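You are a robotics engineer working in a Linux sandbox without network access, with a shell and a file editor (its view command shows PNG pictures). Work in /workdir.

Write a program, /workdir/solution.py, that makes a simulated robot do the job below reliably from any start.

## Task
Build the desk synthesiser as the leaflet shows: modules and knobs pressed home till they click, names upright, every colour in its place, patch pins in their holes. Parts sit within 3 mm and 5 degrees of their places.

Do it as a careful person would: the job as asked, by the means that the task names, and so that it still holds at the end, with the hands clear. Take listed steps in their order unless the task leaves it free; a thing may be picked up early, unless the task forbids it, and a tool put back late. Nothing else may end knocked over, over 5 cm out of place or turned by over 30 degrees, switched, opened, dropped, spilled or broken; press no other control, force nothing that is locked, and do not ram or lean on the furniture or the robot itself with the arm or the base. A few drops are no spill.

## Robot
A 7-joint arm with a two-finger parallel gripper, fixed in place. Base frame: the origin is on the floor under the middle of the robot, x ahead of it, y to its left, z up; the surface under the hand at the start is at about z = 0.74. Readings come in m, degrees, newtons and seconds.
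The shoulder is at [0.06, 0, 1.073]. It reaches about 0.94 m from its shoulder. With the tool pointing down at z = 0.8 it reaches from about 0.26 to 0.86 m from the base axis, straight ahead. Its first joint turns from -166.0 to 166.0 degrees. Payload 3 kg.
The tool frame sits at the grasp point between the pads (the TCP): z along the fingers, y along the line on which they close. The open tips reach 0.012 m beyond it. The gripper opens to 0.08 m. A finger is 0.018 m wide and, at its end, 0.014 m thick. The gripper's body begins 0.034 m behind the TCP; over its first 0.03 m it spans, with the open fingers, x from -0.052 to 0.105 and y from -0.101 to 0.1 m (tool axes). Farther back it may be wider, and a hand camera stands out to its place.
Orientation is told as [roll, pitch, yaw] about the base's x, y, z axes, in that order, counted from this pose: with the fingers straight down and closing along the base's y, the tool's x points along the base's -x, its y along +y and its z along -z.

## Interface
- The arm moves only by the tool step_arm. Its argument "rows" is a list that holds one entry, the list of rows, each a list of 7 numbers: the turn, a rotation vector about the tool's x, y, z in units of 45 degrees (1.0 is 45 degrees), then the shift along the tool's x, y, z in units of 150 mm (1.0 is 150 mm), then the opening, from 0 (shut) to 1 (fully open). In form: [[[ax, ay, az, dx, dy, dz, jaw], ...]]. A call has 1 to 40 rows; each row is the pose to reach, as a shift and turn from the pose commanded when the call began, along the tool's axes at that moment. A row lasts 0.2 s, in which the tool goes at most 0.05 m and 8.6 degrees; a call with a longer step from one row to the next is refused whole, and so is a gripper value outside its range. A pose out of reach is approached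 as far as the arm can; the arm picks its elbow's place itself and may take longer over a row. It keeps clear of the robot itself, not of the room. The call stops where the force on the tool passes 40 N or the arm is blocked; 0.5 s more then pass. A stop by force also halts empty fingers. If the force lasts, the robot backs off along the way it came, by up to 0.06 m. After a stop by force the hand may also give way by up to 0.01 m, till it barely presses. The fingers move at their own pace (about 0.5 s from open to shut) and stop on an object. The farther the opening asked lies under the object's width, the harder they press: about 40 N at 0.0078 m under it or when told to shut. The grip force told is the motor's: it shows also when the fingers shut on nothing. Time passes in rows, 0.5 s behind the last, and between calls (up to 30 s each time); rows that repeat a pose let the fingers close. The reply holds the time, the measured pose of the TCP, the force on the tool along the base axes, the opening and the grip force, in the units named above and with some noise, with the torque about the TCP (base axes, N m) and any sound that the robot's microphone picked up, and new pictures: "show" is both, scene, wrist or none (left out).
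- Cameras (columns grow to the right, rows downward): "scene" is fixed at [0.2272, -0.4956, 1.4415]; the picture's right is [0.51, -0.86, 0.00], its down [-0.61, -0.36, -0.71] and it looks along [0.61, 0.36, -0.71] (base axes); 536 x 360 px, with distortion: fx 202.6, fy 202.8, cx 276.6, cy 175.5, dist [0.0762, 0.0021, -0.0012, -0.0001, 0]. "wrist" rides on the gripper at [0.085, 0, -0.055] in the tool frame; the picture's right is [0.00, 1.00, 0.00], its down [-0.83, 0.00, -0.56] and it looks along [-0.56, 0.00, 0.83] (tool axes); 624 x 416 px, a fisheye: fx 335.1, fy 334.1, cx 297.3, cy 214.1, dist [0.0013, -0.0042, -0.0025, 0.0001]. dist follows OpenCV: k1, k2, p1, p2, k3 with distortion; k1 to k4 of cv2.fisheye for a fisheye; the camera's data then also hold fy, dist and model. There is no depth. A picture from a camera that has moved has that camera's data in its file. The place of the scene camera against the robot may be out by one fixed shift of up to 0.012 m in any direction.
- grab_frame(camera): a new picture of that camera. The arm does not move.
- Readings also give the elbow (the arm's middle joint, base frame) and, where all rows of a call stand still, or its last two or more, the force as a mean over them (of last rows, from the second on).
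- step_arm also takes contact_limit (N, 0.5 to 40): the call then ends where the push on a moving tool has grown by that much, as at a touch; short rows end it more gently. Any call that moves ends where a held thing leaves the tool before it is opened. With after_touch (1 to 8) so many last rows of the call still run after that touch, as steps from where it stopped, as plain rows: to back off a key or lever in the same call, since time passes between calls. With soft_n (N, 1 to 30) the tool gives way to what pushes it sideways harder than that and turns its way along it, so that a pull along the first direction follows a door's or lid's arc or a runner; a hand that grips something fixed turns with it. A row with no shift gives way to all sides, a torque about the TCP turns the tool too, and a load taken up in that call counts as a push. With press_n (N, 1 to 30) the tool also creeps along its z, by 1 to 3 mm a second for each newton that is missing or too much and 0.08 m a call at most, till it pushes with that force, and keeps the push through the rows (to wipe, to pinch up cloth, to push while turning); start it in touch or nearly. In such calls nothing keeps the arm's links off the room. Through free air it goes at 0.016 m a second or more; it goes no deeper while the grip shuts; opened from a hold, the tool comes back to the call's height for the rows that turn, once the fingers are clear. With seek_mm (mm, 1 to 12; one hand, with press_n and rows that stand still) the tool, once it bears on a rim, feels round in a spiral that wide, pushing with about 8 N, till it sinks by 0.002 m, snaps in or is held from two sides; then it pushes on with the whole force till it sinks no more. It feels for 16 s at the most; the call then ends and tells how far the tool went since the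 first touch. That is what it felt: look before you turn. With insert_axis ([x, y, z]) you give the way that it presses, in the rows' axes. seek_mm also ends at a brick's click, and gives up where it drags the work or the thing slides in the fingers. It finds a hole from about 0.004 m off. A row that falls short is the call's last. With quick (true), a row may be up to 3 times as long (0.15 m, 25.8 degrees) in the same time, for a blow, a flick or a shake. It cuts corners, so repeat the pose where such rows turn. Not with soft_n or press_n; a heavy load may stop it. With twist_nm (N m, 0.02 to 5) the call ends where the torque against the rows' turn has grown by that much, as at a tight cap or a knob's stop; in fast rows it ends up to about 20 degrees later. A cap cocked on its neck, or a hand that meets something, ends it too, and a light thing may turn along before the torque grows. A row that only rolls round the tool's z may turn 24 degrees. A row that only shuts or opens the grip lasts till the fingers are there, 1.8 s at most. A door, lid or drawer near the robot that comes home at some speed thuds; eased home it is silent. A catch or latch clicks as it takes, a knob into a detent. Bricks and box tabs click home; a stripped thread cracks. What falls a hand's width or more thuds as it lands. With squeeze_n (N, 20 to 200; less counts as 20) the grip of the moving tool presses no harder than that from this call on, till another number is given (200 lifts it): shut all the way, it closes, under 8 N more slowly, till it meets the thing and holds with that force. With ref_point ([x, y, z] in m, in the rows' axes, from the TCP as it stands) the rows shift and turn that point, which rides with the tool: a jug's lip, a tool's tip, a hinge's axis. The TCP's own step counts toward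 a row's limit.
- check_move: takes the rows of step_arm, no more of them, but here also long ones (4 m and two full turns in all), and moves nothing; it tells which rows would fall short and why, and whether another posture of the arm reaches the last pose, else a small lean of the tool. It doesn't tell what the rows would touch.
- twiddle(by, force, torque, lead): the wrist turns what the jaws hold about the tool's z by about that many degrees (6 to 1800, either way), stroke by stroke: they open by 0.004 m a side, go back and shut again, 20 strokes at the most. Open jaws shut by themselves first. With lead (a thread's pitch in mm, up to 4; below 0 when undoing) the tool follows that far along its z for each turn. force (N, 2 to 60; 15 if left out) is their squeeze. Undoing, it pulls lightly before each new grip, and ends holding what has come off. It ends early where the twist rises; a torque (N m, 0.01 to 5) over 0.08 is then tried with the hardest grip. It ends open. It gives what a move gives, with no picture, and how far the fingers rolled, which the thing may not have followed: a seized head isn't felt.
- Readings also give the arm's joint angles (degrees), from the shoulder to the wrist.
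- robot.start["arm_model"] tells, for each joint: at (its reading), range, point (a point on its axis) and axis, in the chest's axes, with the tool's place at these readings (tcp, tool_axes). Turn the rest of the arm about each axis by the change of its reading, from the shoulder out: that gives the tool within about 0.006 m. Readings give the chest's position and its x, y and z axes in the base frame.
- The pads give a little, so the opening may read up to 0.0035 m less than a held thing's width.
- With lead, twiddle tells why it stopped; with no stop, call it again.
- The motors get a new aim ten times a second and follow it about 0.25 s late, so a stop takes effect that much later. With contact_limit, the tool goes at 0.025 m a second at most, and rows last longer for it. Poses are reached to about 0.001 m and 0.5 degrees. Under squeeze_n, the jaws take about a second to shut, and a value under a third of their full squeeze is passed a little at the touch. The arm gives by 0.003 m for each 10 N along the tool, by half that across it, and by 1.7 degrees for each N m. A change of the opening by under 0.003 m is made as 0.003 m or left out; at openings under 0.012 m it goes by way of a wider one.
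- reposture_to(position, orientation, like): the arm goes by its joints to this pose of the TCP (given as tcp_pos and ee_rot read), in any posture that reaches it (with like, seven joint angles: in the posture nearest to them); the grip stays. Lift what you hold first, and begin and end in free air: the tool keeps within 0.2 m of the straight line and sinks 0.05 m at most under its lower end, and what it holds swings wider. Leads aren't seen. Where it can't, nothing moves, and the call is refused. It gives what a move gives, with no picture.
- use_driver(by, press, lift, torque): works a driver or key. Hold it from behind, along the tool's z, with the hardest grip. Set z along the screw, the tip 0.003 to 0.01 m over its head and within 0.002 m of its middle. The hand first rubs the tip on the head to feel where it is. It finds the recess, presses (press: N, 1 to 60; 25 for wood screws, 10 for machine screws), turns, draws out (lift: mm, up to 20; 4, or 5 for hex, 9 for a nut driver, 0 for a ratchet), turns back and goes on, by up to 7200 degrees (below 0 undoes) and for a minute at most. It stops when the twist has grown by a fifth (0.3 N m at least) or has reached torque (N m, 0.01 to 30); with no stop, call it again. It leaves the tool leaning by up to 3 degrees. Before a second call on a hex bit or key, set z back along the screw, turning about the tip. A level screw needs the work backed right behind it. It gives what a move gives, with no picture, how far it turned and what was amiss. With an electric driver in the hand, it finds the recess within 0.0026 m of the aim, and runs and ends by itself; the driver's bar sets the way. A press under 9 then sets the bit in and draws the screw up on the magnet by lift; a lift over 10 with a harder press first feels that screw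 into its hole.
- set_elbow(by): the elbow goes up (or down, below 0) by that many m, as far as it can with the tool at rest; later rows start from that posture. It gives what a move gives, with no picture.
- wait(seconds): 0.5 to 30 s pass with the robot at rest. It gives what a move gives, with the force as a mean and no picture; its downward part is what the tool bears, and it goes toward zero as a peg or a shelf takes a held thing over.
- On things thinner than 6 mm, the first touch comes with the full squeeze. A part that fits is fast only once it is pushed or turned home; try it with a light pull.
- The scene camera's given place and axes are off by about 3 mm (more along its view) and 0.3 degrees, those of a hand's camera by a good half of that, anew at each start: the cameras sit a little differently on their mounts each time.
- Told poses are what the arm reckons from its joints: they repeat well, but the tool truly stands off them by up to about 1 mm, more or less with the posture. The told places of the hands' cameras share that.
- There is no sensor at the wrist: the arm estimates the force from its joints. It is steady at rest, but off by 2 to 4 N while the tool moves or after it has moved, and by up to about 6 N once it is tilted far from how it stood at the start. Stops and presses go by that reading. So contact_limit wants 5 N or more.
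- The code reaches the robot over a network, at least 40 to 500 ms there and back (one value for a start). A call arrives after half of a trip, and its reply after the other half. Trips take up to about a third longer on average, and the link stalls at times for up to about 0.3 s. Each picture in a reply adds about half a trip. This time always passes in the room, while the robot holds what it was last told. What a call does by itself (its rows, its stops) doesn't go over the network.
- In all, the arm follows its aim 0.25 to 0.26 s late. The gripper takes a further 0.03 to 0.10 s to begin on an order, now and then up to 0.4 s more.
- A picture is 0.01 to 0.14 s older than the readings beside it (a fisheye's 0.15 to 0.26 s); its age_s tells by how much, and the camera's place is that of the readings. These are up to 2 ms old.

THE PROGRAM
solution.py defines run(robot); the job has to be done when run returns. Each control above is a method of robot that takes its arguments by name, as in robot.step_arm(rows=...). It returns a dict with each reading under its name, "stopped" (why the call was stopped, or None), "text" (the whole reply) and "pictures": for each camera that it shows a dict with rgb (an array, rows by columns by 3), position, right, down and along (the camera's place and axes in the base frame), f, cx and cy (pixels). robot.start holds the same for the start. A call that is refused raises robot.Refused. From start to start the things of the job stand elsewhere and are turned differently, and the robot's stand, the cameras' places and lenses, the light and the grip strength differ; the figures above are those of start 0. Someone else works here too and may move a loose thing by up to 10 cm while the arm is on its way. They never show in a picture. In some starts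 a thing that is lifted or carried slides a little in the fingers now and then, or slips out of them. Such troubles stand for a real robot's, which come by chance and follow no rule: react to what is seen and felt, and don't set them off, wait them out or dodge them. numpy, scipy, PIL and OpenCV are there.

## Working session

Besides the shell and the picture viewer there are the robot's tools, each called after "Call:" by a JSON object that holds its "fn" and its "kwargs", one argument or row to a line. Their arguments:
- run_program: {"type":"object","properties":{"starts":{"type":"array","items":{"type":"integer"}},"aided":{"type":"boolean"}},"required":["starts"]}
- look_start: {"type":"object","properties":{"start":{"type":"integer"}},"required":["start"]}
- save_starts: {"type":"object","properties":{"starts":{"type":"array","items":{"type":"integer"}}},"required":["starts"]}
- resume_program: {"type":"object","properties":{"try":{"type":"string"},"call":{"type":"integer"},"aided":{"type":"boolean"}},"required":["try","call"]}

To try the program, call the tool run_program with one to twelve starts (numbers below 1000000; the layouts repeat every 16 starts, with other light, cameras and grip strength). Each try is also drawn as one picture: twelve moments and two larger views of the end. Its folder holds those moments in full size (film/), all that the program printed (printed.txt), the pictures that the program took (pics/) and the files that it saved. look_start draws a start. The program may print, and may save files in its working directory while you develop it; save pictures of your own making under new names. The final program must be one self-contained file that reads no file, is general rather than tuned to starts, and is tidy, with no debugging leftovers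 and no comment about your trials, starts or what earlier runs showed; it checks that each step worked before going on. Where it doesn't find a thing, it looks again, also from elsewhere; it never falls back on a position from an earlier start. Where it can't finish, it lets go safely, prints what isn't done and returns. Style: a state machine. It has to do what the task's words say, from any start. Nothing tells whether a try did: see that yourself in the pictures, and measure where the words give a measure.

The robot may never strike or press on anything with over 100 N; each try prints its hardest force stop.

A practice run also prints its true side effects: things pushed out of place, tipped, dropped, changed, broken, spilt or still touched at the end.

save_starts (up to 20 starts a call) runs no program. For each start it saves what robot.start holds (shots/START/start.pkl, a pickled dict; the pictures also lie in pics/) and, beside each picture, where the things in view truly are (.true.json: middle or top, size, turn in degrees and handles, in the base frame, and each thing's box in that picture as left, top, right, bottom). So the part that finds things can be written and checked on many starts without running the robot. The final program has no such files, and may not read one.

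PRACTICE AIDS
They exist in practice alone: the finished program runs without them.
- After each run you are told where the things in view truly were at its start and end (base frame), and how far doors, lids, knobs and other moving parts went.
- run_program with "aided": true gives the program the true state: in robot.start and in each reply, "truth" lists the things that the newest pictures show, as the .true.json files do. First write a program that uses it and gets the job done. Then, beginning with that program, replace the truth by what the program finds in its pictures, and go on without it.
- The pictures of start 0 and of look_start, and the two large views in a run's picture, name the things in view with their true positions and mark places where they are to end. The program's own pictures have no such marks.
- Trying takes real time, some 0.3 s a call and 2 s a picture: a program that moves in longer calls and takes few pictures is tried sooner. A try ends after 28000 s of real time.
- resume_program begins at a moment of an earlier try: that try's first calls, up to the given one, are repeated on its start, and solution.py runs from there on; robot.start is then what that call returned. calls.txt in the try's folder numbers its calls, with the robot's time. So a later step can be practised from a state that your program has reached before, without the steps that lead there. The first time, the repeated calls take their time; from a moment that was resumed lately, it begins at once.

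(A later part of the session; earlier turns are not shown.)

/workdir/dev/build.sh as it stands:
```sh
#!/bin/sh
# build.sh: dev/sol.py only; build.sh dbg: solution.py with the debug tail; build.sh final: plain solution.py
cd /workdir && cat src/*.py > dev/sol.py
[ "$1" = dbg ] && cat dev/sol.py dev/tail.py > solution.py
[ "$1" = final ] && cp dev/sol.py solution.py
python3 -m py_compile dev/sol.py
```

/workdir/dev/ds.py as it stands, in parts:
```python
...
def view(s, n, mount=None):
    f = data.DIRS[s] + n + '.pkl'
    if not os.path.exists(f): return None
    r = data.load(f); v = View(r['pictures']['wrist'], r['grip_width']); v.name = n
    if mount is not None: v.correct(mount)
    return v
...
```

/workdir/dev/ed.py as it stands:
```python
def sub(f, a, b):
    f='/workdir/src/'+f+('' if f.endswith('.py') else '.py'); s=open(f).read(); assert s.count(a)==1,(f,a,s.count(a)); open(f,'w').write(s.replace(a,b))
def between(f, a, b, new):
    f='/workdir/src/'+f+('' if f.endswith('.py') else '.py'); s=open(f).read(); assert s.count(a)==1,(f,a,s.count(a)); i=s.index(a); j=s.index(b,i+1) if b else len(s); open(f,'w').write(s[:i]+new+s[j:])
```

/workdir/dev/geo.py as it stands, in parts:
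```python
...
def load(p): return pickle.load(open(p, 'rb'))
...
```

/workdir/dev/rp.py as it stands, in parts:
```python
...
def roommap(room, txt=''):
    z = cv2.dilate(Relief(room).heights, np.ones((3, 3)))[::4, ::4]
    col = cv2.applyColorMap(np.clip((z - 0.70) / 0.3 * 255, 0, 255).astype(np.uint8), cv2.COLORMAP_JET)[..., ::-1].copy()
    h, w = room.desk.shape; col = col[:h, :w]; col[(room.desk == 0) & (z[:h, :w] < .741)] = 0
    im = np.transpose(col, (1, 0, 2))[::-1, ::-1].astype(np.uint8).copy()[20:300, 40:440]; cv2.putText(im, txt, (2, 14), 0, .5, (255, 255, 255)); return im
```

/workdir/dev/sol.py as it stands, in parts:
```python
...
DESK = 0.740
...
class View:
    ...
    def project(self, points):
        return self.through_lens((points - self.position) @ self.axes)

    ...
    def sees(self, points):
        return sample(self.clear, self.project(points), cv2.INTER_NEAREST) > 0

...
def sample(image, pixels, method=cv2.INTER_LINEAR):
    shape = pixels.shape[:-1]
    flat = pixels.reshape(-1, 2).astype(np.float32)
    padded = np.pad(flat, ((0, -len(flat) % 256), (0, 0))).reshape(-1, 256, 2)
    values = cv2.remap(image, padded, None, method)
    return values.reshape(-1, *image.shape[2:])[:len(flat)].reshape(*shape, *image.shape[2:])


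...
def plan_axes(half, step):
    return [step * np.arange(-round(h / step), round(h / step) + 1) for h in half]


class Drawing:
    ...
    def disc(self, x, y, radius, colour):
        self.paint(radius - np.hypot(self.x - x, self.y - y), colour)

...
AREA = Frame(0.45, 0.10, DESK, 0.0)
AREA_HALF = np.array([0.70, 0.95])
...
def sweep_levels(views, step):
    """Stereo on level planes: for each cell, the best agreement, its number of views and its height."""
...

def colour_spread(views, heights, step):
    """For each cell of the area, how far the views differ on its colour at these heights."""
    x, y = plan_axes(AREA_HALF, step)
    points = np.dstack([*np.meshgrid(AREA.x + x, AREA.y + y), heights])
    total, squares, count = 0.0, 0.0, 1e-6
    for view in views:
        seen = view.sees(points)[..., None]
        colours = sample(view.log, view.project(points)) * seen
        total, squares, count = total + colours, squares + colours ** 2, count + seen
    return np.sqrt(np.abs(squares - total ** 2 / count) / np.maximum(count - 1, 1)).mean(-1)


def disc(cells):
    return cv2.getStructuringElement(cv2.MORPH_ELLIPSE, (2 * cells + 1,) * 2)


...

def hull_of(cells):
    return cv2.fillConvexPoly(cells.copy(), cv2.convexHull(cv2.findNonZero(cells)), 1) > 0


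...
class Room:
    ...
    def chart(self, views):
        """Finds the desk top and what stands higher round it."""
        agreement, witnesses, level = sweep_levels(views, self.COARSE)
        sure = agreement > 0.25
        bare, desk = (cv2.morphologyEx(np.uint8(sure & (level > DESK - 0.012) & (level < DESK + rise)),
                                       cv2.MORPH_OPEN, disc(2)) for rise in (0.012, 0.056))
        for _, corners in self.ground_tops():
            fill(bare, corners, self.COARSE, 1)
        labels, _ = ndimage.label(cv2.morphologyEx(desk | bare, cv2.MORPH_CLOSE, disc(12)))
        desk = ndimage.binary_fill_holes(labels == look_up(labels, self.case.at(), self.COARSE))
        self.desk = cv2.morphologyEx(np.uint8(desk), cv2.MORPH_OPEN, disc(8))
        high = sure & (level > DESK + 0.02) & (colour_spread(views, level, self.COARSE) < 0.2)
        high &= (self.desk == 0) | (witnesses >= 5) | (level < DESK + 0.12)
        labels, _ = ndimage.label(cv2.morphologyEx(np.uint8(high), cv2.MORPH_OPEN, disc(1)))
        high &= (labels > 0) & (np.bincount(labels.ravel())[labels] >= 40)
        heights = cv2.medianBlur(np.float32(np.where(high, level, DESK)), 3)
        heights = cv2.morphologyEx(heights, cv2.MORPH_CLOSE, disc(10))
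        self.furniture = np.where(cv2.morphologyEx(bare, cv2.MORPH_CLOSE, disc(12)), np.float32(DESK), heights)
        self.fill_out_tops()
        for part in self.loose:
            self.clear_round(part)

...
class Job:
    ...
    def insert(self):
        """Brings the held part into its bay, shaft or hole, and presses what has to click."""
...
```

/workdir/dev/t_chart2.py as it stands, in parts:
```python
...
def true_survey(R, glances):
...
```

View /workdir/v/a.png

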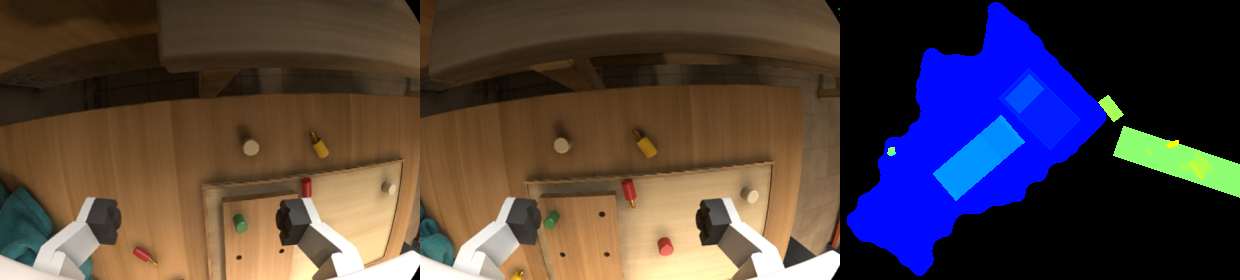

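```bash
cd /workdir/dev && cat > /tmp/a.py <<'E'
import sys; sys.path.insert(0,'/workdir/dev')
from t_chart2 import *
R=Run('024_start90'); V,C=true_survey(R,False); V=V+C
a,n,l=sweep_levels(V,0.004); cs=colour_spread(V,l,0.004)
def show(z,lo,hi,m=None):
    col=cv2.applyColorMap(np.clip((z-lo)/(hi-lo)*255,0,255).astype(np.uint8),cv2.COLORMAP_JET)[...,::-1].copy()
    if m is not None: col[~m]=0
    return cv2.resize(np.transpose(col,(1,0,2))[::-1,::-1][10:210,200:400].copy(),None,fx=1.56,fy=1.56,interpolation=cv2.INTER_NEAREST)
top=np.hstack([show(a,0,.6),show(n,0,10),show(l,.68,1.0),show(cs,0,.4)])
bot=np.hstack([cv2.resize(v.rgb,(312,208),interpolation=cv2.INTER_AREA) for v in (V[0],V[1],V[7],C[0])])
cv2.imwrite('/workdir/v/a.png',np.vstack([top,bot])[...,::-1])
E
python3 /tmp/a.py
```

```text
(no output)
```

View /workdir/v/a.png

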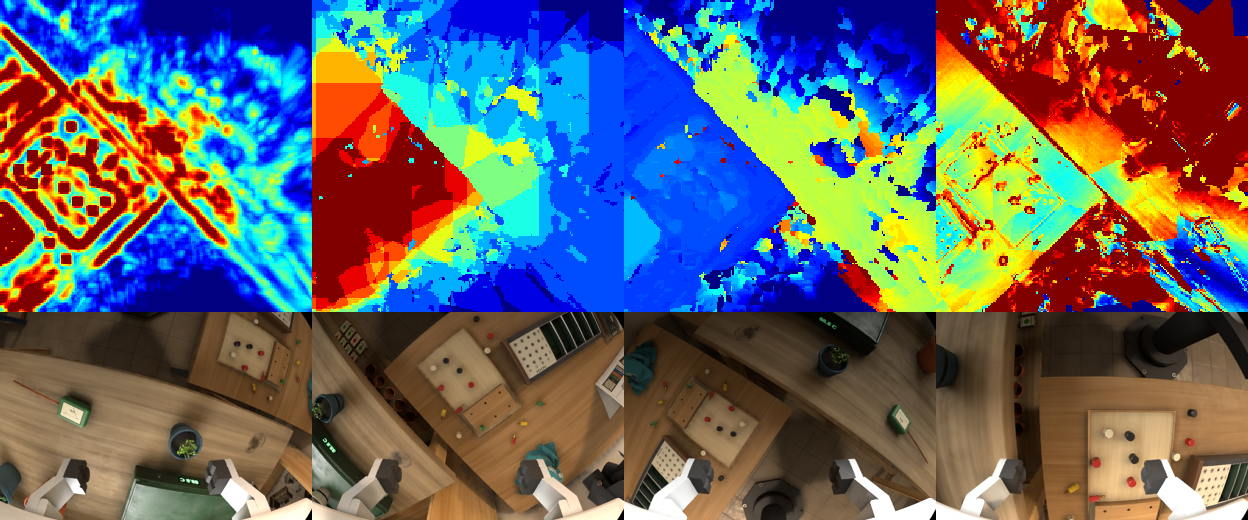

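```bash
cd /workdir/dev && cat > /tmp/e.py <<'E'
from ed import *
between('40_room','def colour_spread(views, heights, step):','def disc(cells):','''def area_points(heights, step):
    x, y = plan_axes(AREA_HALF, step)
    return np.dstack(np.broadcast_arrays(*np.meshgrid(AREA.x + x, AREA.y + y), heights))


def colour_spread(views, points, known):
    """How far the views differ on these points' colours, once their exposures agree on the known ones."""
    seen = np.array([view.sees(points) for view in views])[..., None]
    colours = np.array([sample(view.log, view.project(points)) for view in views])
    count = np.maximum(seen.sum(0), 1)
    for _ in range(3):
        colours = (colours - (colours * seen).sum(0) / np.float32(count)) * seen
        colours -= (colours[:, known].sum(1) / (seen[:, known].sum(1) + 50))[:, None, None].astype(np.float32) * seen
    return np.sqrt((colours ** 2).sum(0) / np.maximum(count - 1, 1)).mean(-1)


''')
sub('40_room','''        high = sure & (level > DESK + 0.02) & (colour_spread(views, level, self.COARSE) < 0.2)
''','''        points = area_points(level, self.COARSE)
        high = sure & (level > DESK + 0.02)
        high &= (colour_spread(views, points, bare > 0) < 0.2) | flat_stretches(high & (self.desk == 0), level)
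''')
sub('40_room','''def hull_of(cells):''','''def flat_stretches(cells, level):
    """Those of the cells that make up wide stretches of one level."""
    even = cv2.morphologyEx(np.float32(level), cv2.MORPH_GRADIENT, disc(2)) < 0.012
    labels, count = ndimage.label(cells & even)
    wide = [label for label in np.flatnonzero(np.bincount(labels.ravel()) >= 200)
            if label and level[labels == label].std() < 0.006]
    return cells & (cv2.dilate(np.uint8(np.isin(labels, wide)), disc(4)) > 0)


def hull_of(cells):''')
sub('40_room','labels, count = ndimage.label(cells & even)','labels, _ = ndimage.label(cells & even)')
E
PYTHONPATH=. python3 /tmp/e.py; sh build.sh; cat > t_chart3.py <<'E'
from t_chart2 import *
import sol
_sw=sol.sweep_levels
def one(st):
    R=Run(st); V,C=true_survey(R,False); f=R.d+'sweep.pkl'
    if not os.path.exists(f): pickle.dump(np.float32(_sw(V+C,0.004)),open(f,'wb'))
    sol.sweep_levels=lambda *a: pickle.load(open(f,'rb'))
    room=R.room(); room.chart(V+C)
    return cv2.resize(roommap(room,st[-2:]),(213,149),interpolation=cv2.INTER_AREA)
if __name__=='__main__':
    runs=sorted(os.path.basename(d[:-1]) for d in glob.glob('/workdir/runs/0[12]*/') if os.path.exists(d+'state.pkl') and os.path.basename(d[:-1])>'017')
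    runs=list({r.split('_')[1]:r for r in runs if r[:3]!='019' and r[:3]!='021' and r[-2:] not in ('52','55')}.values())[-36:]
    ims=Pool(2).map(one,runs,1)
    while len(ims)%6: ims.append(0*ims[0])
    cv2.imwrite('/workdir/v/a.png',np.vstack([np.hstack(ims[i:i+6]) for i in range(0,len(ims),6)])[...,::-1])
E
head -5 ds.py; rm /workdir/v/a.png; time OMP_NUM_THREADS=1 python3 t_chart3.py
```

```text
import data, pickle, os, time, sys
from sol import *
from geo import save
np.set_printoptions(suppress=True, precision=4, linewidth=200)
def view(s, n, mount=None):
real	1m13.961s
user	2m18.390s
sys	0m3.784s
```

View /workdir/v/a.png

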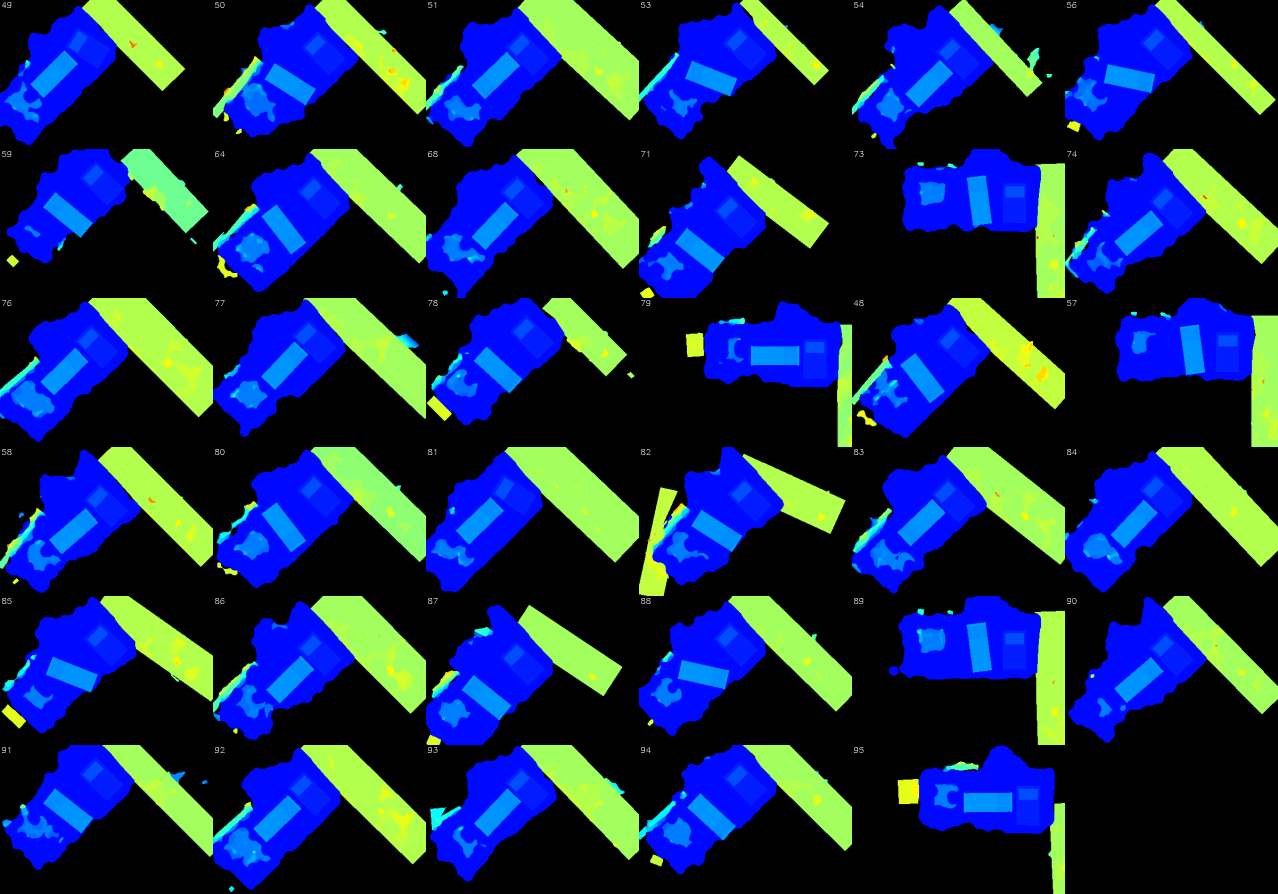

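```bash
cd /workdir; wc -l src/*.py; cat src/40_room.py
```

```text
   148 src/10_base.py
   233 src/20_arm.py
   316 src/30_view.py
   399 src/35_parts.py
   284 src/40_room.py
   305 src/45_plan.py
   264 src/48_hand.py
   399 src/50_job.py
  2348 total


# ---------------------------------------------------------------------------------- the room

AREA = Frame(0.45, 0.10, DESK, 0.0)
AREA_HALF = np.array([0.70, 0.95])


def texture_agreement(views, greys, z, step):
    """For each cell of the area, how well the views agree on its texture at the height z, and how many."""
    x, y = plan_axes(AREA_HALF, step)
    total, squares, count = np.zeros((3, len(y), len(x)), np.float32)
    for view, grey in zip(views, greys):
        height = view.position[2] - DESK
        aim = (view.on_level(view.middle - (0, 30), DESK) + view.position)[:2] / 2 - AREA.row[:2]
        columns, rows = (np.flatnonzero(np.abs(axis - at) < 1.1 * height) for axis, at in zip((x, y), aim))
        if min(len(columns), len(rows)) < 9 or z > DESK + 0.65 * height:
            continue
        window = np.s_[rows[0]:rows[-1] + 1, columns[0]:columns[-1] + 1]
        pixels = view.project(lattice(AREA.y + y[rows], AREA.x + x[columns], z)[:, [1, 0, 2]])
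        pixels = pixels.reshape(len(rows), len(columns), 2)
        plan = sample(grey, pixels)
        plan -= cv2.blur(plan, (7, 7))
        seen = cv2.erode(sample(view.clear, pixels, cv2.INTER_NEAREST), np.ones((7, 7)))
        plan *= seen / np.sqrt(cv2.blur(plan * plan, (7, 7)) + 1e-5)
        total[window] += plan
        squares[window] += plan * plan
        count[window] += seen
    return cv2.blur((total ** 2 - squares) / (count * (count - 1) + 5), (7, 7)), count


def sweep_levels(views, step):
    """Stereo on level planes: for each cell, the best agreement, its number of views and its height."""
    greys = [cv2.GaussianBlur(view.log.mean(2), (0, 0), 0.35 * step * view.focal[0] / (view.position[2] - DESK))
             for view in views]
    best = [-np.inf]
    for z in DESK + np.append(np.arange(-0.06, 0.14, 0.005), np.arange(0.14, 0.32, 0.01)):
        agreement, count = texture_agreement(views, greys, z, step)
        best = np.where(agreement > best[0], [agreement, count, np.full(count.shape, z)], best)
    return best


def area_points(heights, step):
    x, y = plan_axes(AREA_HALF, step)
    return np.dstack(np.broadcast_arrays(*np.meshgrid(AREA.x + x, AREA.y + y), heights))


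def colour_spread(views, points, known):
    """How far the views differ on these points' colours, once their exposures agree on the known ones."""
    seen = np.array([view.sees(points) for view in views])[..., None]
    colours = np.array([sample(view.log, view.project(points)) for view in views])
    count = np.maximum(seen.sum(0), 1)
    for _ in range(3):
        colours = (colours - (colours * seen).sum(0) / np.float32(count)) * seen
        colours -= (colours[:, known].sum(1) / (seen[:, known].sum(1) + 50))[:, None, None].astype(np.float32) * seen
    return np.sqrt((colours ** 2).sum(0) / np.maximum(count - 1, 1)).mean(-1)


def disc(cells):
    return cv2.getStructuringElement(cv2.MORPH_ELLIPSE, (2 * cells + 1,) * 2)


def cells_of(points, step):
    """Column and row, with fractions, of these points in a map of the area."""
    return (np.asarray(points)[..., :2] - AREA.row[:2] + step * np.round(AREA_HALF / step)) / step


def look_up(image, points, step):
    cells = np.clip(np.rint(cells_of(points, step)).astype(int), 0, np.array(image.shape[1::-1]) - 1)
    return image[cells[..., 1], cells[..., 0]]


def fill(image, points, step, value):
    hull = cv2.convexHull(np.rint(16 * cells_of(points, step)).astype(np.int32))
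    cv2.fillConvexPoly(image, hull, value, shift=4)


def flat_stretches(cells, level):
    """Those of the cells that make up wide stretches of one level."""
    even = cv2.morphologyEx(np.float32(level), cv2.MORPH_GRADIENT, disc(2)) < 0.012
    labels, _ = ndimage.label(cells & even)
    wide = [label for label in np.flatnonzero(np.bincount(labels.ravel()) >= 200)
            if label and level[labels == label].std() < 0.006]
    return cells & (cv2.dilate(np.uint8(np.isin(labels, wide)), disc(4)) > 0)


def hull_of(cells):
    return cv2.fillConvexPoly(cells.copy(), cv2.convexHull(cv2.findNonZero(cells)), 1) > 0


def box_round(cells, long, beyond):
    """The least rectangle round the cells, drawn out at both ends if it is at least so long."""
    middle, sides, turn = cv2.minAreaRect(cv2.findNonZero(cells))
    sides = tuple(side + 2 * beyond * (side == max(*sides, long)) for side in sides)
    return cv2.fillConvexPoly(cells.copy(), np.int32(cv2.boxPoints((middle, sides, turn))), 1) > 0


class Room:
    """What is known of the desk, the furniture round it and the things on it."""

    COARSE = 0.004

    def __init__(self):
        shape = [len(axis) for axis in plan_axes(AREA_HALF, self.COARSE)][::-1]
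        self.desk = np.ones(shape, np.uint8)
        self.furniture = np.full(shape, DESK, np.float32)
        self.case = None
        self.tray = None
        self.loose = []
        self.fitted = []
        self.berths = []

    def chart(self, views):
        """Finds the desk top and what stands higher round it."""
        agreement, witnesses, level = sweep_levels(views, self.COARSE)
        sure = agreement > 0.25
        bare, desk = (cv2.morphologyEx(np.uint8(sure & (level > DESK - 0.012) & (level < DESK + rise)),
                                       cv2.MORPH_OPEN, disc(2)) for rise in (0.012, 0.056))
        for _, corners in self.ground_tops():
            fill(bare, corners, self.COARSE, 1)
        labels, _ = ndimage.label(cv2.morphologyEx(desk | bare, cv2.MORPH_CLOSE, disc(12)))
        desk = ndimage.binary_fill_holes(labels == look_up(labels, self.case.at(), self.COARSE))
        self.desk = cv2.morphologyEx(np.uint8(desk), cv2.MORPH_OPEN, disc(8))
        points = area_points(level, self.COARSE)
        high = sure & (level > DESK + 0.02)
        high &= (colour_spread(views, points, bare > 0) < 0.2) | flat_stretches(high & (self.desk == 0), level)
        high &= (self.desk == 0) | (witnesses >= 5) | (level < DESK + 0.12)
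        labels, _ = ndimage.label(cv2.morphologyEx(np.uint8(high), cv2.MORPH_OPEN, disc(1)))
        high &= (labels > 0) & (np.bincount(labels.ravel())[labels] >= 40)
        heights = cv2.medianBlur(np.float32(np.where(high, level, DESK)), 3)
        heights = cv2.morphologyEx(heights, cv2.MORPH_CLOSE, disc(10))
        self.furniture = np.where(cv2.morphologyEx(bare, cv2.MORPH_CLOSE, disc(12)), np.float32(DESK), heights)
        self.fill_out_tops()
        for part in self.loose:
            self.clear_round(part)

    def fill_out_tops(self):
        """Squares out the flat tops beside the desk, whose plain stretches and far ends go unseen."""
        tall = self.furniture > DESK + 0.06
        labels, count = ndimage.label(cv2.dilate(np.uint8(tall), disc(20)))
        for label in range(1, count + 1):
            thing = tall & (labels == label)
            height = np.median(self.furniture[thing])
            top = cv2.morphologyEx(np.uint8(thing & (np.abs(self.furniture - height) < 0.012)), cv2.MORPH_OPEN, disc(1))
            if top.any():
                whole = hull_of(top)
                whole &= (self.desk == 0) | (self.desk[whole].mean() < 0.25)
                whole |= box_round(top, 0.25 / self.COARSE, 0.12 / self.COARSE) & ~hull_of(self.desk)
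                self.furniture[whole] = np.maximum(self.furniture[whole], height)

    def clear_round(self, part):
        """Takes a part off the chart, on which it would pass for furniture."""
        half = MODULE_HALF[::-1] + 0.045 if part.kind == 'module' else (0.02, 0.02)
        round_part = np.zeros_like(self.desk)
        fill(round_part, part.frame.box(half), self.COARSE, 1)
        self.furniture[(round_part > 0) & (self.furniture < part.centre[2] + 0.035)] = DESK

    def take(self, part):
        """Takes a lifted part off the list, and remembers where a module has lain well."""
        self.loose.remove(part)
        if part.kind == 'module' and part.slant < 8.0 and part.foot < RIM + 0.002:
            self.berths.append(part.levelled())

    def on_desk(self, points, beyond):
        """Whether the points lie on the desk once it is widened by this much, or narrowed below 0."""
        change = cv2.dilate if beyond > 0 else cv2.erode
        return look_up(change(self.desk, disc(round(abs(beyond) / self.COARSE))), points, self.COARSE) > 0

    def ground_tops(self):
        tops = []
        if self.case:
            tops += [(MODULE_PANEL, self.case.box((0.116, CASE_HALF[1]), -0.052)),
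                     (PATCH_PANEL, self.case.box(CASE_HALF))]
            tops += [(DESK + 0.044, self.case.box((0.006, CASE_HALF[1] + 0.001), x)) for x in (-0.174, 0.174)]
        if self.tray:
            middle = TRAY_HALF - RIM_WIDTH / 2
            tops += [(BOARD, self.tray.box(TRAY_HALF)), (BLOCK, self.tray.box(BLOCK_HALF, 0, BLOCK_Y))]
            for side in (-1, 1):
                tops += [(RIM, self.tray.box((RIM_WIDTH / 2, TRAY_HALF[1]), side * middle[0])),
                         (RIM, self.tray.box((TRAY_HALF[0], RIM_WIDTH / 2), 0, side * middle[1]))]
        return tops

    def tops(self, without=None):
        parts = [part for part in self.loose if part is not without]
        parts += [seat.part(self.case) for seat in self.fitted]
        return self.ground_tops() + [slab for part in parts for slab in part.slabs()]

    def ground_under(self, point):
        """The height of the desk, tray or case at this point."""
        return max([DESK] + [z for z, corners in self.ground_tops() if cv2.pointPolygonTest(
            np.float32(corners[:, :2]), (float(point[0]), float(point[1])), False) >= 0])

    def hole_at(self, point):
        """Whether the block or the patch panel has a hole under this point."""
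        return any(np.linalg.norm(frame.local(point) - holes, axis=1).min() < 0.003
                   for frame, holes in ((self.tray, BLOCK_HOLES), (self.case, HOLES)))

    def block_homes(self, pin):
        """The pin as it would stand in each of the block's free holes."""
        homes = [replace(pin, centre=self.tray.at(*hole, BLOCK + LENGTH['pin'] / 2), axis=-UP) for hole in BLOCK_HOLES]
        return [home for home in homes if all(np.linalg.norm(home.centre - part.centre) > 0.025 for part in self.loose)]


def prism(corners, spans, step):
    """Points along a line in the tool's x and z, drawn out over these spans of its y."""
    corners = np.array(corners)
    edge = np.concatenate([np.linspace(a, b, 1 + math.ceil(np.linalg.norm(b - a) / step))
                           for a, b in zip(corners, corners[1:])])
    across = np.concatenate([np.linspace(a, b, 1 + math.ceil(abs(b - a) / step)) for a, b in spans])
    return np.array([(x, y, z) for x, z in edge for y in across])


def finger_points(opening, width):
    """Points of the pads and of the fingers above them, all the way from opening in to width."""
    def both(inner, outer):
        return [(side * (width / 2 + inner), side * (opening / 2 + outer)) for side in (-1, 1)]

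    pads = prism([(-0.009, -0.008), (-0.009, 0.012), (0.009, 0.012), (0.009, -0.008)], both(0.0, 0.014), 0.002)
    shanks = [prism([(-0.010, top), (-0.010, end), (0.010, end), (0.010, top)], both(0.004, outer), 0.004)
              for top, end, outer in ((-0.018, -0.011, 0.020), (-0.034, -0.018, 0.027))]
    return pads, np.concatenate(shanks)


def lowest_edges(axes):
    """For each turn of the tool, the way from the TCP to the middle of the fingertips' lowest edge."""
    return 0.012 * axes[:, :, 2] - 0.009 * np.sign(axes[:, 2, :1].round(1)) * axes[:, :, 0]


FINGERTIPS = lattice(0.0, np.linspace(-0.05, 0.05, 9), 0.012)
BODY = np.concatenate([
    prism([(-0.030, -0.075), (-0.020, -0.034), (0.020, -0.034), (0.030, -0.075)], [(-0.102, 0.102)], 0.008),
    prism([(-0.052, -0.083), (-0.052, -0.047), (-0.025, -0.047)], [(-0.014, 0.014)], 0.007),
    prism([(0.030, -0.090), (0.080, -0.068), (0.097, -0.051), (0.116, -0.071)], [(-0.014, 0.014)], 0.007)])
FLANGE = np.concatenate([
    prism([(-0.030, -0.10), (0.030, -0.10)], [(-0.102, 0.102)], 0.015),
    prism([(-0.055, -0.19), (-0.055, -0.11), (0.055, -0.11), (0.055, -0.19)], [(-0.07, 0.07)], 0.02)])


class Relief:
    """A height map of the room, to tell how low the hand may go."""

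    FINE = 0.001

    def __init__(self, room, without=None):
        size = [len(axis) for axis in plan_axes(AREA_HALF, self.FINE)]
        self.heights = cv2.resize(room.furniture, size, interpolation=cv2.INTER_NEAREST)
        for z, corners in sorted(room.tops(without), key=lambda top: top[0]):
            fill(self.heights, corners, self.FINE, float(z))
        self.desk = room.desk
        self.widened = {}

    def height(self, points, margin):
        """The highest thing within the margin of each point."""
        step = self.FINE if margin < 0.005 else Room.COARSE
        if margin not in self.widened:
            heights = self.heights if margin < 0.005 else cv2.dilate(self.heights, np.ones((5, 5)))[::4, ::4]
            self.widened[margin] = cv2.dilate(heights, disc(int(margin / step)))
        return look_up(self.widened[margin], points, step)

    def floor(self, places, axes, points, margin):
        """For each tool pose, the height of the tool at which one of these points would touch."""
        lows = []
        for first in range(0, len(places), 200):
            offsets = points @ axes[first:first + 200].transpose(0, 2, 1)
            lows.append((self.height(places[first:first + 200, None] + offsets, margin) - offsets[..., 2]).max(1))
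        return np.concatenate(lows)

    def lowest(self, places, axes, opening, width, margin):
        """The least height of the tool that keeps the hand clear, the pads by this margin."""
        pads, shanks = finger_points(opening, width)
        return np.max([self.floor(places, axes, pads, margin) + 0.0007,
                       self.floor(places, axes, shanks, 0.002) + 0.002,
                       self.floor(places, axes, BODY, 0.005) + 0.002,
                       self.floor(places, axes, FLANGE, 0.008) + 0.01], 0)

    def doubt(self, places, axes):
        """For each tool pose, the share of the hand that is low and neither over nor before the desk."""
        points = places[:, None] + np.concatenate([FINGERTIPS, BODY[::7], FLANGE]) @ axes.transpose(0, 2, 1)
        known = np.any([look_up(self.desk, outward * points, Room.COARSE) for outward in (1.0, 1.2, 1.5)], 0)
        return ((points[..., 2] < DESK + 0.23) & ~known).mean(1)

    def headroom(self, links):
        """For each posture's links, how far the wrist and the forearm stay over everything."""
        return (links[..., 2] - LINK_RADIUS - self.height(links, 0.048)).min(1)
```

```bash
cd /workdir; cat src/45_plan.py
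```

```text
# ---------------------------------------------------------------------------------- planning

TILTS = np.array([-32, -24, -16, -8, 0, 8, 16, 24, 32, 40, 45, 50], float)
TILT_RANGE = (-47.0, 59.0)
LEAST_HOLD = 0.15
SPARE_DEGREES = 7.0
PIN_SHORTFALL = 0.004


@dataclass(eq=False)
class Seat:
    """A place in the case's frame and the part that belongs there."""
    name: str
    kind: str
    colour: str
    x: float
    y: float
    base: 'Seat' = None
    tries: int = 0

    def part(self, case):
        """The part as it sits when it is home."""
        z = {'module': MODULE_PANEL, 'knob': MODULE_PANEL + 0.0024 + LENGTH['knob'] / 2,
             'pin': PATCH_PANEL + LENGTH['pin'] / 2}[self.kind]
        place = (self.kind, self.colour, case.at(self.x, self.y, z), -UP)
        return Module(*place, name=heading(case.yaw + 90.0)) if self.kind == 'module' else Part(*place)


@dataclass
class Grasp:
    """A tool pose on a part; once it is held, offset tells how far off that pose the fingers closed."""
    pose: Pose
    opening: float
    width: float
    part: Part
    value: float
    offset: np.ndarray = None

    @cached_property
    def centre(self):
        """The part's centre in the tool's frame."""
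        return (self.part.centre - self.pose.place) @ self.pose.axes

    @cached_property
    def axis(self):
        """The part's axis in the tool's frame."""
        return self.part.axis @ self.pose.axes

    @property
    def lean(self):
        """The tilt of the tool at which the part's axis points straight down."""
        return -math.degrees(math.atan2(self.axis[0], self.axis[2]))


def hold(part, places, axes, endwise):
    """How well the pads would cover the part, from 0 to 1, for each tool pose."""
    if part.kind == 'module':
        stations = -np.linspace(0.002, TAB_HEIGHT, 14)
    else:
        stations = np.arange(0.0005 - LENGTH[part.kind] / 2, LENGTH[part.kind] / 2, 0.001)
    x, _, z = np.moveaxis((part.centre + np.outer(stations, part.axis) - places[:, None]) @ axes, -1, 0)
    depth = np.minimum(0.009 - np.abs(x), np.minimum(0.012 - z, z + 0.008))
    if endwise and part.kind != 'module':
        return 0.6 * ramp(depth.min(1), 0.0005, 0.005)
    return np.minimum(1.0, np.clip(depth, 0, 0.004).sum(1) / 0.048) * (0.6 if endwise else 1.0)


def tab_grips(module):
    """The ways to close on a module's tab, across it or end to end."""
    ways = []
    for turn, endwise in ((0, False), (180, False), (90, True), (270, True)):
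        closing = module.axes @ heading(turn)
        yaw, square, bank = tool_angles(np.column_stack([np.cross(closing, module.axis), closing, module.axis]))
        least, most = (-88, 88) if endwise else (-32, 50)
        leans = np.append(TILTS - square, 0.0)
        leans = leans[(leans >= least) & (leans <= most) & (np.abs(square + leans) < 55)]
        if abs(bank) < 40 and module.slant < 97:
            ways.append((lattice(yaw, square + leans, bank), 2 * TAB_HALF[int(endwise)],
                         module.centre - 0.003 * module.axis, endwise))
    return ways


def grips(part, skew):
    """The ways to close on a part: the tool's angles, the width, where the tips end, whether end to end."""
    if part.kind == 'module':
        return tab_grips(part)
    base = np.append(part.centre[:2], part.foot + (0.004 if part.standing else 0.0007))
    if part.standing:
        return [(lattice(np.arange(0, 360, 15), TILTS, 0.0), 2 * RADIUS[part.kind], base, False)]
    tip = TIP_LENGTH if part.kind == 'pin' else 0.0
    angles = lattice(part.frame.yaw + skew + np.array([0.0, 180.0]), TILTS, 0.0)
    return [(angles, 2 * RADIUS[part.kind], base, False),
            (angles + (90, 0, 0), LENGTH[part.kind] + tip, base + tip / 2 * part.axis * (1, 1, 0), True)]


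class Planner:
    """Chooses how to take a part and where to bring it, for one state of the room."""

    def __init__(self, kinematics, room, without=None):
        self.kinematics, self.room = kinematics, room
        self.relief = Relief(room, without)

    def comfort(self, places, axes):
        """From 0 to 1 with the arm's ease in these poses, less for doubts; -inf where it can't."""
        joints, spare = self.kinematics.posture(places, axes)
        headroom = self.relief.headroom(self.kinematics.links(joints))
        doubt = self.relief.doubt(places, axes)
        ease = ramp(spare, 0, 20) - np.sqrt(ramp(doubt, 0, 0.3)) - ramp(headroom, 0.03, 0.005)
        return np.where((spare > SPARE_DEGREES) & (headroom > 0.005), ease, -np.inf)

    def grasps(self, part, skew=0.0, step=0.0016):
        """The workable grasps of a part; closing jaws square it by the skew."""
        found, module = [], part.kind == 'module'
        upright, normal = module or part.standing, -part.axis if module else UP
        for angles, width, base, endwise in grips(part, skew):
            squared = replace(part, axis=Rotation.from_euler('z', 0 if endwise else skew, degrees=True).apply(part.axis))
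            shifts = np.arange(-0.016, 0.0161, step)
            angles = np.repeat(angles, len(shifts), 0)
            axes = tool_axes(*angles.T)
            x, _, z = (normal @ axes).T
            places = (base + np.resize(shifts, len(axes))[:, None] * np.cross(axes[:, :, 1], normal)
                      + np.outer(0.009 * np.abs(x) - 0.012 * z, normal))
            ideal = hold(squared, places, axes, endwise).reshape(-1, len(shifts))
            keep = (ideal > np.maximum(LEAST_HOLD, 0.85 * upright * ideal.max(1, keepdims=True))).ravel()
            comfort = np.full(len(keep), -np.inf)
            if keep.any():
                comfort[keep] = self.comfort(places[keep], axes[keep])
            angles, axes, places, comfort = (a[np.isfinite(comfort)] for a in (angles, axes, places, comfort))
            up = heading(angles[:, 0] + 90.0, angles[:, 2] + 90.0)
            lean = np.degrees(np.arccos(np.clip(-axes[:, :, 2] @ normal, -1, 1)))
            for play, bonus in ((0.007 if module and endwise else 0.010, 0.15), (0.005, 0.0)) if len(axes) else ():
                opening = width + play + (0.0 if endwise else 0.00035 * abs(skew))
                lows = [self.relief.lowest(places, axes, opening, width, margin) for margin in (0.001, 0.003)]
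                tight, roomy = (places + np.maximum(low - places[:, 2], 0)[:, None] * up / up[:, 2:] for low in lows)
                firm, safe = (hold(squared, raised, axes, endwise) for raised in (tight, roomy))
                off_centre = np.linalg.norm(np.cross(part.centre - tight, axes[:, :, 2]), axis=1)
                value = (np.sqrt(firm) + np.sqrt(safe) + bonus + 0.5 * comfort - np.abs(angles[:, 1:]) @ (0.003, 0.01)
                         - upright * (10 * off_centre + 0.01 * lean) - 0.02 * abs(skew))
                found += [Grasp(Pose(tight[i], *angles[i]), opening, width, squared, value[i])
                          for i in np.flatnonzero(firm > LEAST_HOLD)]
        return found

    def skewed_grasps(self, part):
        """Further grasps of a hemmed-in part, some of them square to the tray or the case."""
        squares = [(frame.yaw - part.frame.yaw + 45.0) % 90.0 - 45.0 for frame in (self.room.tray, self.room.case)]
        return [grasp for skew in (-24.0, -12.0, 12.0, 24.0, *squares) if abs(skew) <= 24.0
                for grasp in self.grasps(part, skew, step=0.0008)]

    def fitting(self, grasp, home, slack=0.0):
        """The best tool pose that has the held part at its home, and its worth, -inf for none."""
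        tilt = np.clip(grasp.lean, *TILT_RANGE)
        if abs(grasp.axis[1]) > 0.2 or abs(grasp.lean - tilt) > slack:
            return None, -np.inf
        yaws = self.room.case.yaw + np.arange(0.0, 360.0, 15.0)
        if home.kind == 'module':
            name = tool_axes(0.0, grasp.lean) @ (grasp.part.name @ grasp.pose.axes)
            yaws = np.array([home.frame.yaw - bearing(name)])
        axes = tool_axes(yaws, tilt)
        places = home.centre - axes @ grasp.centre
        tight, roomy = (places[:, 2] - self.relief.lowest(places, axes, grasp.width + play, grasp.width, margin)
                        for play, margin in ((0.005, 0.002), (0.008, 0.004)))
        allowed = PIN_SHORTFALL if home.kind == 'pin' else 0.0
        places[:, 2] -= np.clip(tight, -allowed, 0.0)
        worth = 0.5 * self.comfort(places, axes) + 0.5 * ramp(roomy, -0.006, 0.002)
        worth = np.where(tight >= -allowed, worth - 0.0002 * np.abs(wrap(yaws - grasp.pose.yaw)), -np.inf)
        best = worth.argmax()
        return Pose(places[best], yaws[best], tilt), worth[best]

    def direct(self, grasps, home):
        """The best grasp with which the part can go straight home, and the tool's pose there."""
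        best, best_value, worths = (None, None), -np.inf, {}
        for grasp in grasps:
            hang = (round(grasp.pose.yaw) if home.kind == 'module' else 0, round(grasp.lean),
                    *np.round(grasp.centre / 0.001))
            if grasp.value + worths.get(hang, 1.0) > best_value:
                pose, worths[hang] = self.fitting(grasp, home)
                if grasp.value + worths[hang] > best_value:
                    best, best_value = (grasp, pose), grasp.value + worths[hang]
        return best

    def touching(self, point, yaw):
        """The easiest tool pose near this yaw that has the shut fingertips on the point."""
        turns, tilts = lattice(np.arange(-180.0, 180.0, 30.0), (0.0, -16.0, 16.0)).T
        axes = tool_axes(yaw + turns, tilts)
        places = point - lowest_edges(axes)
        best = (self.comfort(places, axes) - 0.02 * np.abs(tilts) - 0.001 * np.abs(turns)).argmax()
        return Pose(places[best], yaw + turns[best], tilts[best])

    def spots(self):
        """Free level places on the tray and on the desk beside it, the roomiest first."""
        room = self.room
        flat = lattice(np.arange(-0.06, 0.25, 0.02), np.arange(-0.12, 0.03, 0.02))
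        flat[:, 0] *= np.sign(room.tray.local(room.case.at())[0])
        points = spread(room.tray.row, flat)
        points[:, 2] = [room.ground_under(point) for point in points]
        free = self.relief.height(points, 0.028) < points[:, 2] + 0.001
        points = points[free & room.on_desk(points, -0.048) & (points[:, 2] < RIM)]
        space = sum(self.relief.height(points, margin) < points[:, 2] + 0.004 for margin in (0.04, 0.06, 0.075))
        reach = np.abs(self.kinematics.radius(points) - 0.55)
        return points[np.argsort(-space - 1.5 * (points[:, 2] > DESK) + 10 * reach)]

    def berthing(self, grasp):
        """Like resting, for a module: level, in a free place where a module has lain before."""
        options = []
        for berth in self.room.berths:
            if self.relief.height(berth.bulk(), 0.004).max() < berth.foot + 0.002:
                for way in (1, -1):
                    lying = replace(berth, colour=grasp.part.colour, name=way * berth.name)
                    pose, worth = self.fitting(grasp, lying, slack=30.0)
                    if np.isfinite(worth):
                        far = np.linalg.norm(pose.place - grasp.pose.place)
                        options.append((pose, lying, 1.0 - worth + far + abs(grasp.lean - pose.tilt) / 30))
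        return min(options, key=lambda option: option[2], default=None)

    def resting(self, grasp):
        """The best tool pose in which to put the held part down for a better grasp; or None.

        Gives the pose, the part as it will lie, and the cost of what is then still to do.
        """
        part = grasp.part
        if part.kind == 'module':
            return self.berthing(grasp)
        tilts = np.arange(-34.0, 51.0, 2.0)
        rises = np.degrees(np.arcsin(np.clip((tool_axes(0.0, tilts) @ grasp.axis)[:, 2], -1, 1)))
        attitudes = [(0.0, 0.5, 28.0), (90.0, 2.0, 3.0)] + [(-90.0, 0.0, 5.0)] * (part.kind == 'knob')
        costs = np.array([np.where(np.abs(rises - rise) <= slack, cost + np.abs(rises - rise) / 40, np.inf)
                          for rise, cost, slack in attitudes]) + np.abs(tilts) / 400
        attitude, index = np.unravel_index(costs.argmin(), costs.shape)
        spots = self.spots()[:12]
        if not np.isfinite(costs.min()) or not len(spots):
            return None
        rise, below = attitudes[attitude][0], depth_below(part.kind, math.sin(math.radians(rises[index])))
        which, yaws = lattice(np.arange(len(spots)), np.arange(0.0, 360.0, 20.0)).T
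        ground, tilts = spots[which.astype(int)], np.full(len(yaws), tilts[index])
        axes = tool_axes(yaws, tilts)
        places = ground + (below + 0.0007) * UP - axes @ grasp.centre
        fall = np.maximum(0, self.relief.lowest(places, axes, grasp.width + 0.008, grasp.width, 0.003) - places[:, 2])
        places[:, 2] += fall
        worth = np.where(fall < 0.006, 0.5 * self.comfort(places, axes) - 100 * fall - 0.03 * which, -np.inf)
        directions = heading(bearing(axes @ grasp.axis), rise)
        centres = ground + (RADIUS[part.kind] if rise == 0 else LENGTH[part.kind] / 2) * UP
        if rise == 0:
            next_places = ground + 0.0165 * UP - 0.005 * directions
            next_axes, *turned = (tool_axes(bearing(directions) + turn, 50.0) for turn in (180, 172, 188))
            blocked = np.max([self.relief.lowest(next_places, axes, 0.03, 0.012, 0.004) for axes in turned], 0)
            worth += np.maximum(self.comfort(next_places, next_axes), -3) - 100 * np.maximum(blocked - next_places[:, 2], 0)
        best = worth.argmax()
        if not np.isfinite(worth[best]):
            return None
        lying = replace(part, centre=centres[best], axis=directions[best])
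        return Pose(places[best], yaws[best], tilts[best]), lying, costs.min()

    def indirect(self, grasps):
        """The best of these grasps with which the part can be put down elsewhere; or None."""
        best, best_value, tried = None, -np.inf, {}
        for grasp in grasps:
            if grasp.value <= best_value or len(tried) >= 12:
                break
            hang = (round(grasp.lean / 4), round(grasp.axis[1]), grasp.width)
            if hang not in tried:
                tried[hang] = self.resting(grasp)
            if tried[hang] and grasp.value - tried[hang][2] > best_value:
                best, best_value = grasp, grasp.value - tried[hang][2]
        return best

    def nudging(self, part):
        """Where to set the fingertips and how to shift them so that the part lies better; or None."""
        return self.toppling(part) if part.kind == 'module' else self.rolling(part)

    def rolling(self, part):
        """A pose of the shut fingertips on a lying part, and the shift that rolls it into the open."""
        along, crown = float(bearing(part.axis)), part.centre + RADIUS[part.kind] * UP
        way, yaws, tilts, behind = lattice((-90.0, 90.0), (along, along + 180.0), TILTS[np.abs(TILTS) < 35],
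                                           np.arange(0.004, 0.0201, 0.002)).T
        sides, axes = heading(along + way), tool_axes(yaws, tilts)
        steps = np.arange(0.0, 0.04, 0.002)
        ahead = part.centre + (RADIUS[part.kind] + steps)[:, None] * sides[:, None]
        open_way = np.cumprod(self.relief.height(ahead, 0.004) < part.foot + 0.005, 1).sum(1) * 0.002
        rolled = np.minimum(behind - 0.002, open_way)
        places, shifts = crown + (0.014 - behind)[:, None] * sides - lowest_edges(axes), 2 * rolled[:, None] * sides
        clear = np.all([self.relief.lowest(places + share * shifts, axes, 0.0, 0.0, 0.001) < places[:, 2]
                        for share in (0.0, 0.5, 1.0)], 0)
        worth = 100 * rolled + 50 * open_way + 0.5 * self.comfort(places, axes) - 0.01 * np.abs(tilts)
        worth[~clear | (rolled < 0.002)] = -np.inf
        best = worth.argmax()
        return (Pose(places[best], yaws[best], tilts[best]), shifts[best]) if np.isfinite(worth[best]) else None

    def toppling(self, module):
        """A pose of the open fingertips before an overturned module, and the shift that tips it back."""
        along, top = module.frame.yaw, module.bulk()[:, 2].max()
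        way = heading(along + 90.0) * math.copysign(1, heading(along + 90.0) @ module.axis)
        yaws, tilts, depths, gaps = lattice((along - 90.0, along + 90.0), TILTS[np.abs(TILTS) < 35],
                                            (0.013, 0.010, 0.007, 0.004), (0.035, 0.024, 0.016, 0.011, 0.007)).T
        axes = tool_axes(yaws, tilts)
        places = np.append(module.centre[:2], top) - np.outer(gaps, way) - np.outer(depths, UP) - lowest_edges(axes)
        shifts = np.outer(gaps + 0.028, way)
        stages = [(Relief(self.room), 0.0)] + [(self.relief, share) for share in (0.25, 0.5, 0.75, 1.0)]
        clear = np.all([relief.lowest(places + share * shifts, axes, FULL_OPENING, FULL_OPENING, 0.002) < places[:, 2]
                        for relief, share in stages], 0)
        worth = 0.5 * self.comfort(places, axes) + 10 * np.sqrt(depths) + 3 * gaps - 0.004 * np.abs(tilts)
        worth[~clear] = -np.inf
        best = worth.argmax()
        return (Pose(places[best], yaws[best], tilts[best]), shifts[best]) if np.isfinite(worth[best]) else None
```

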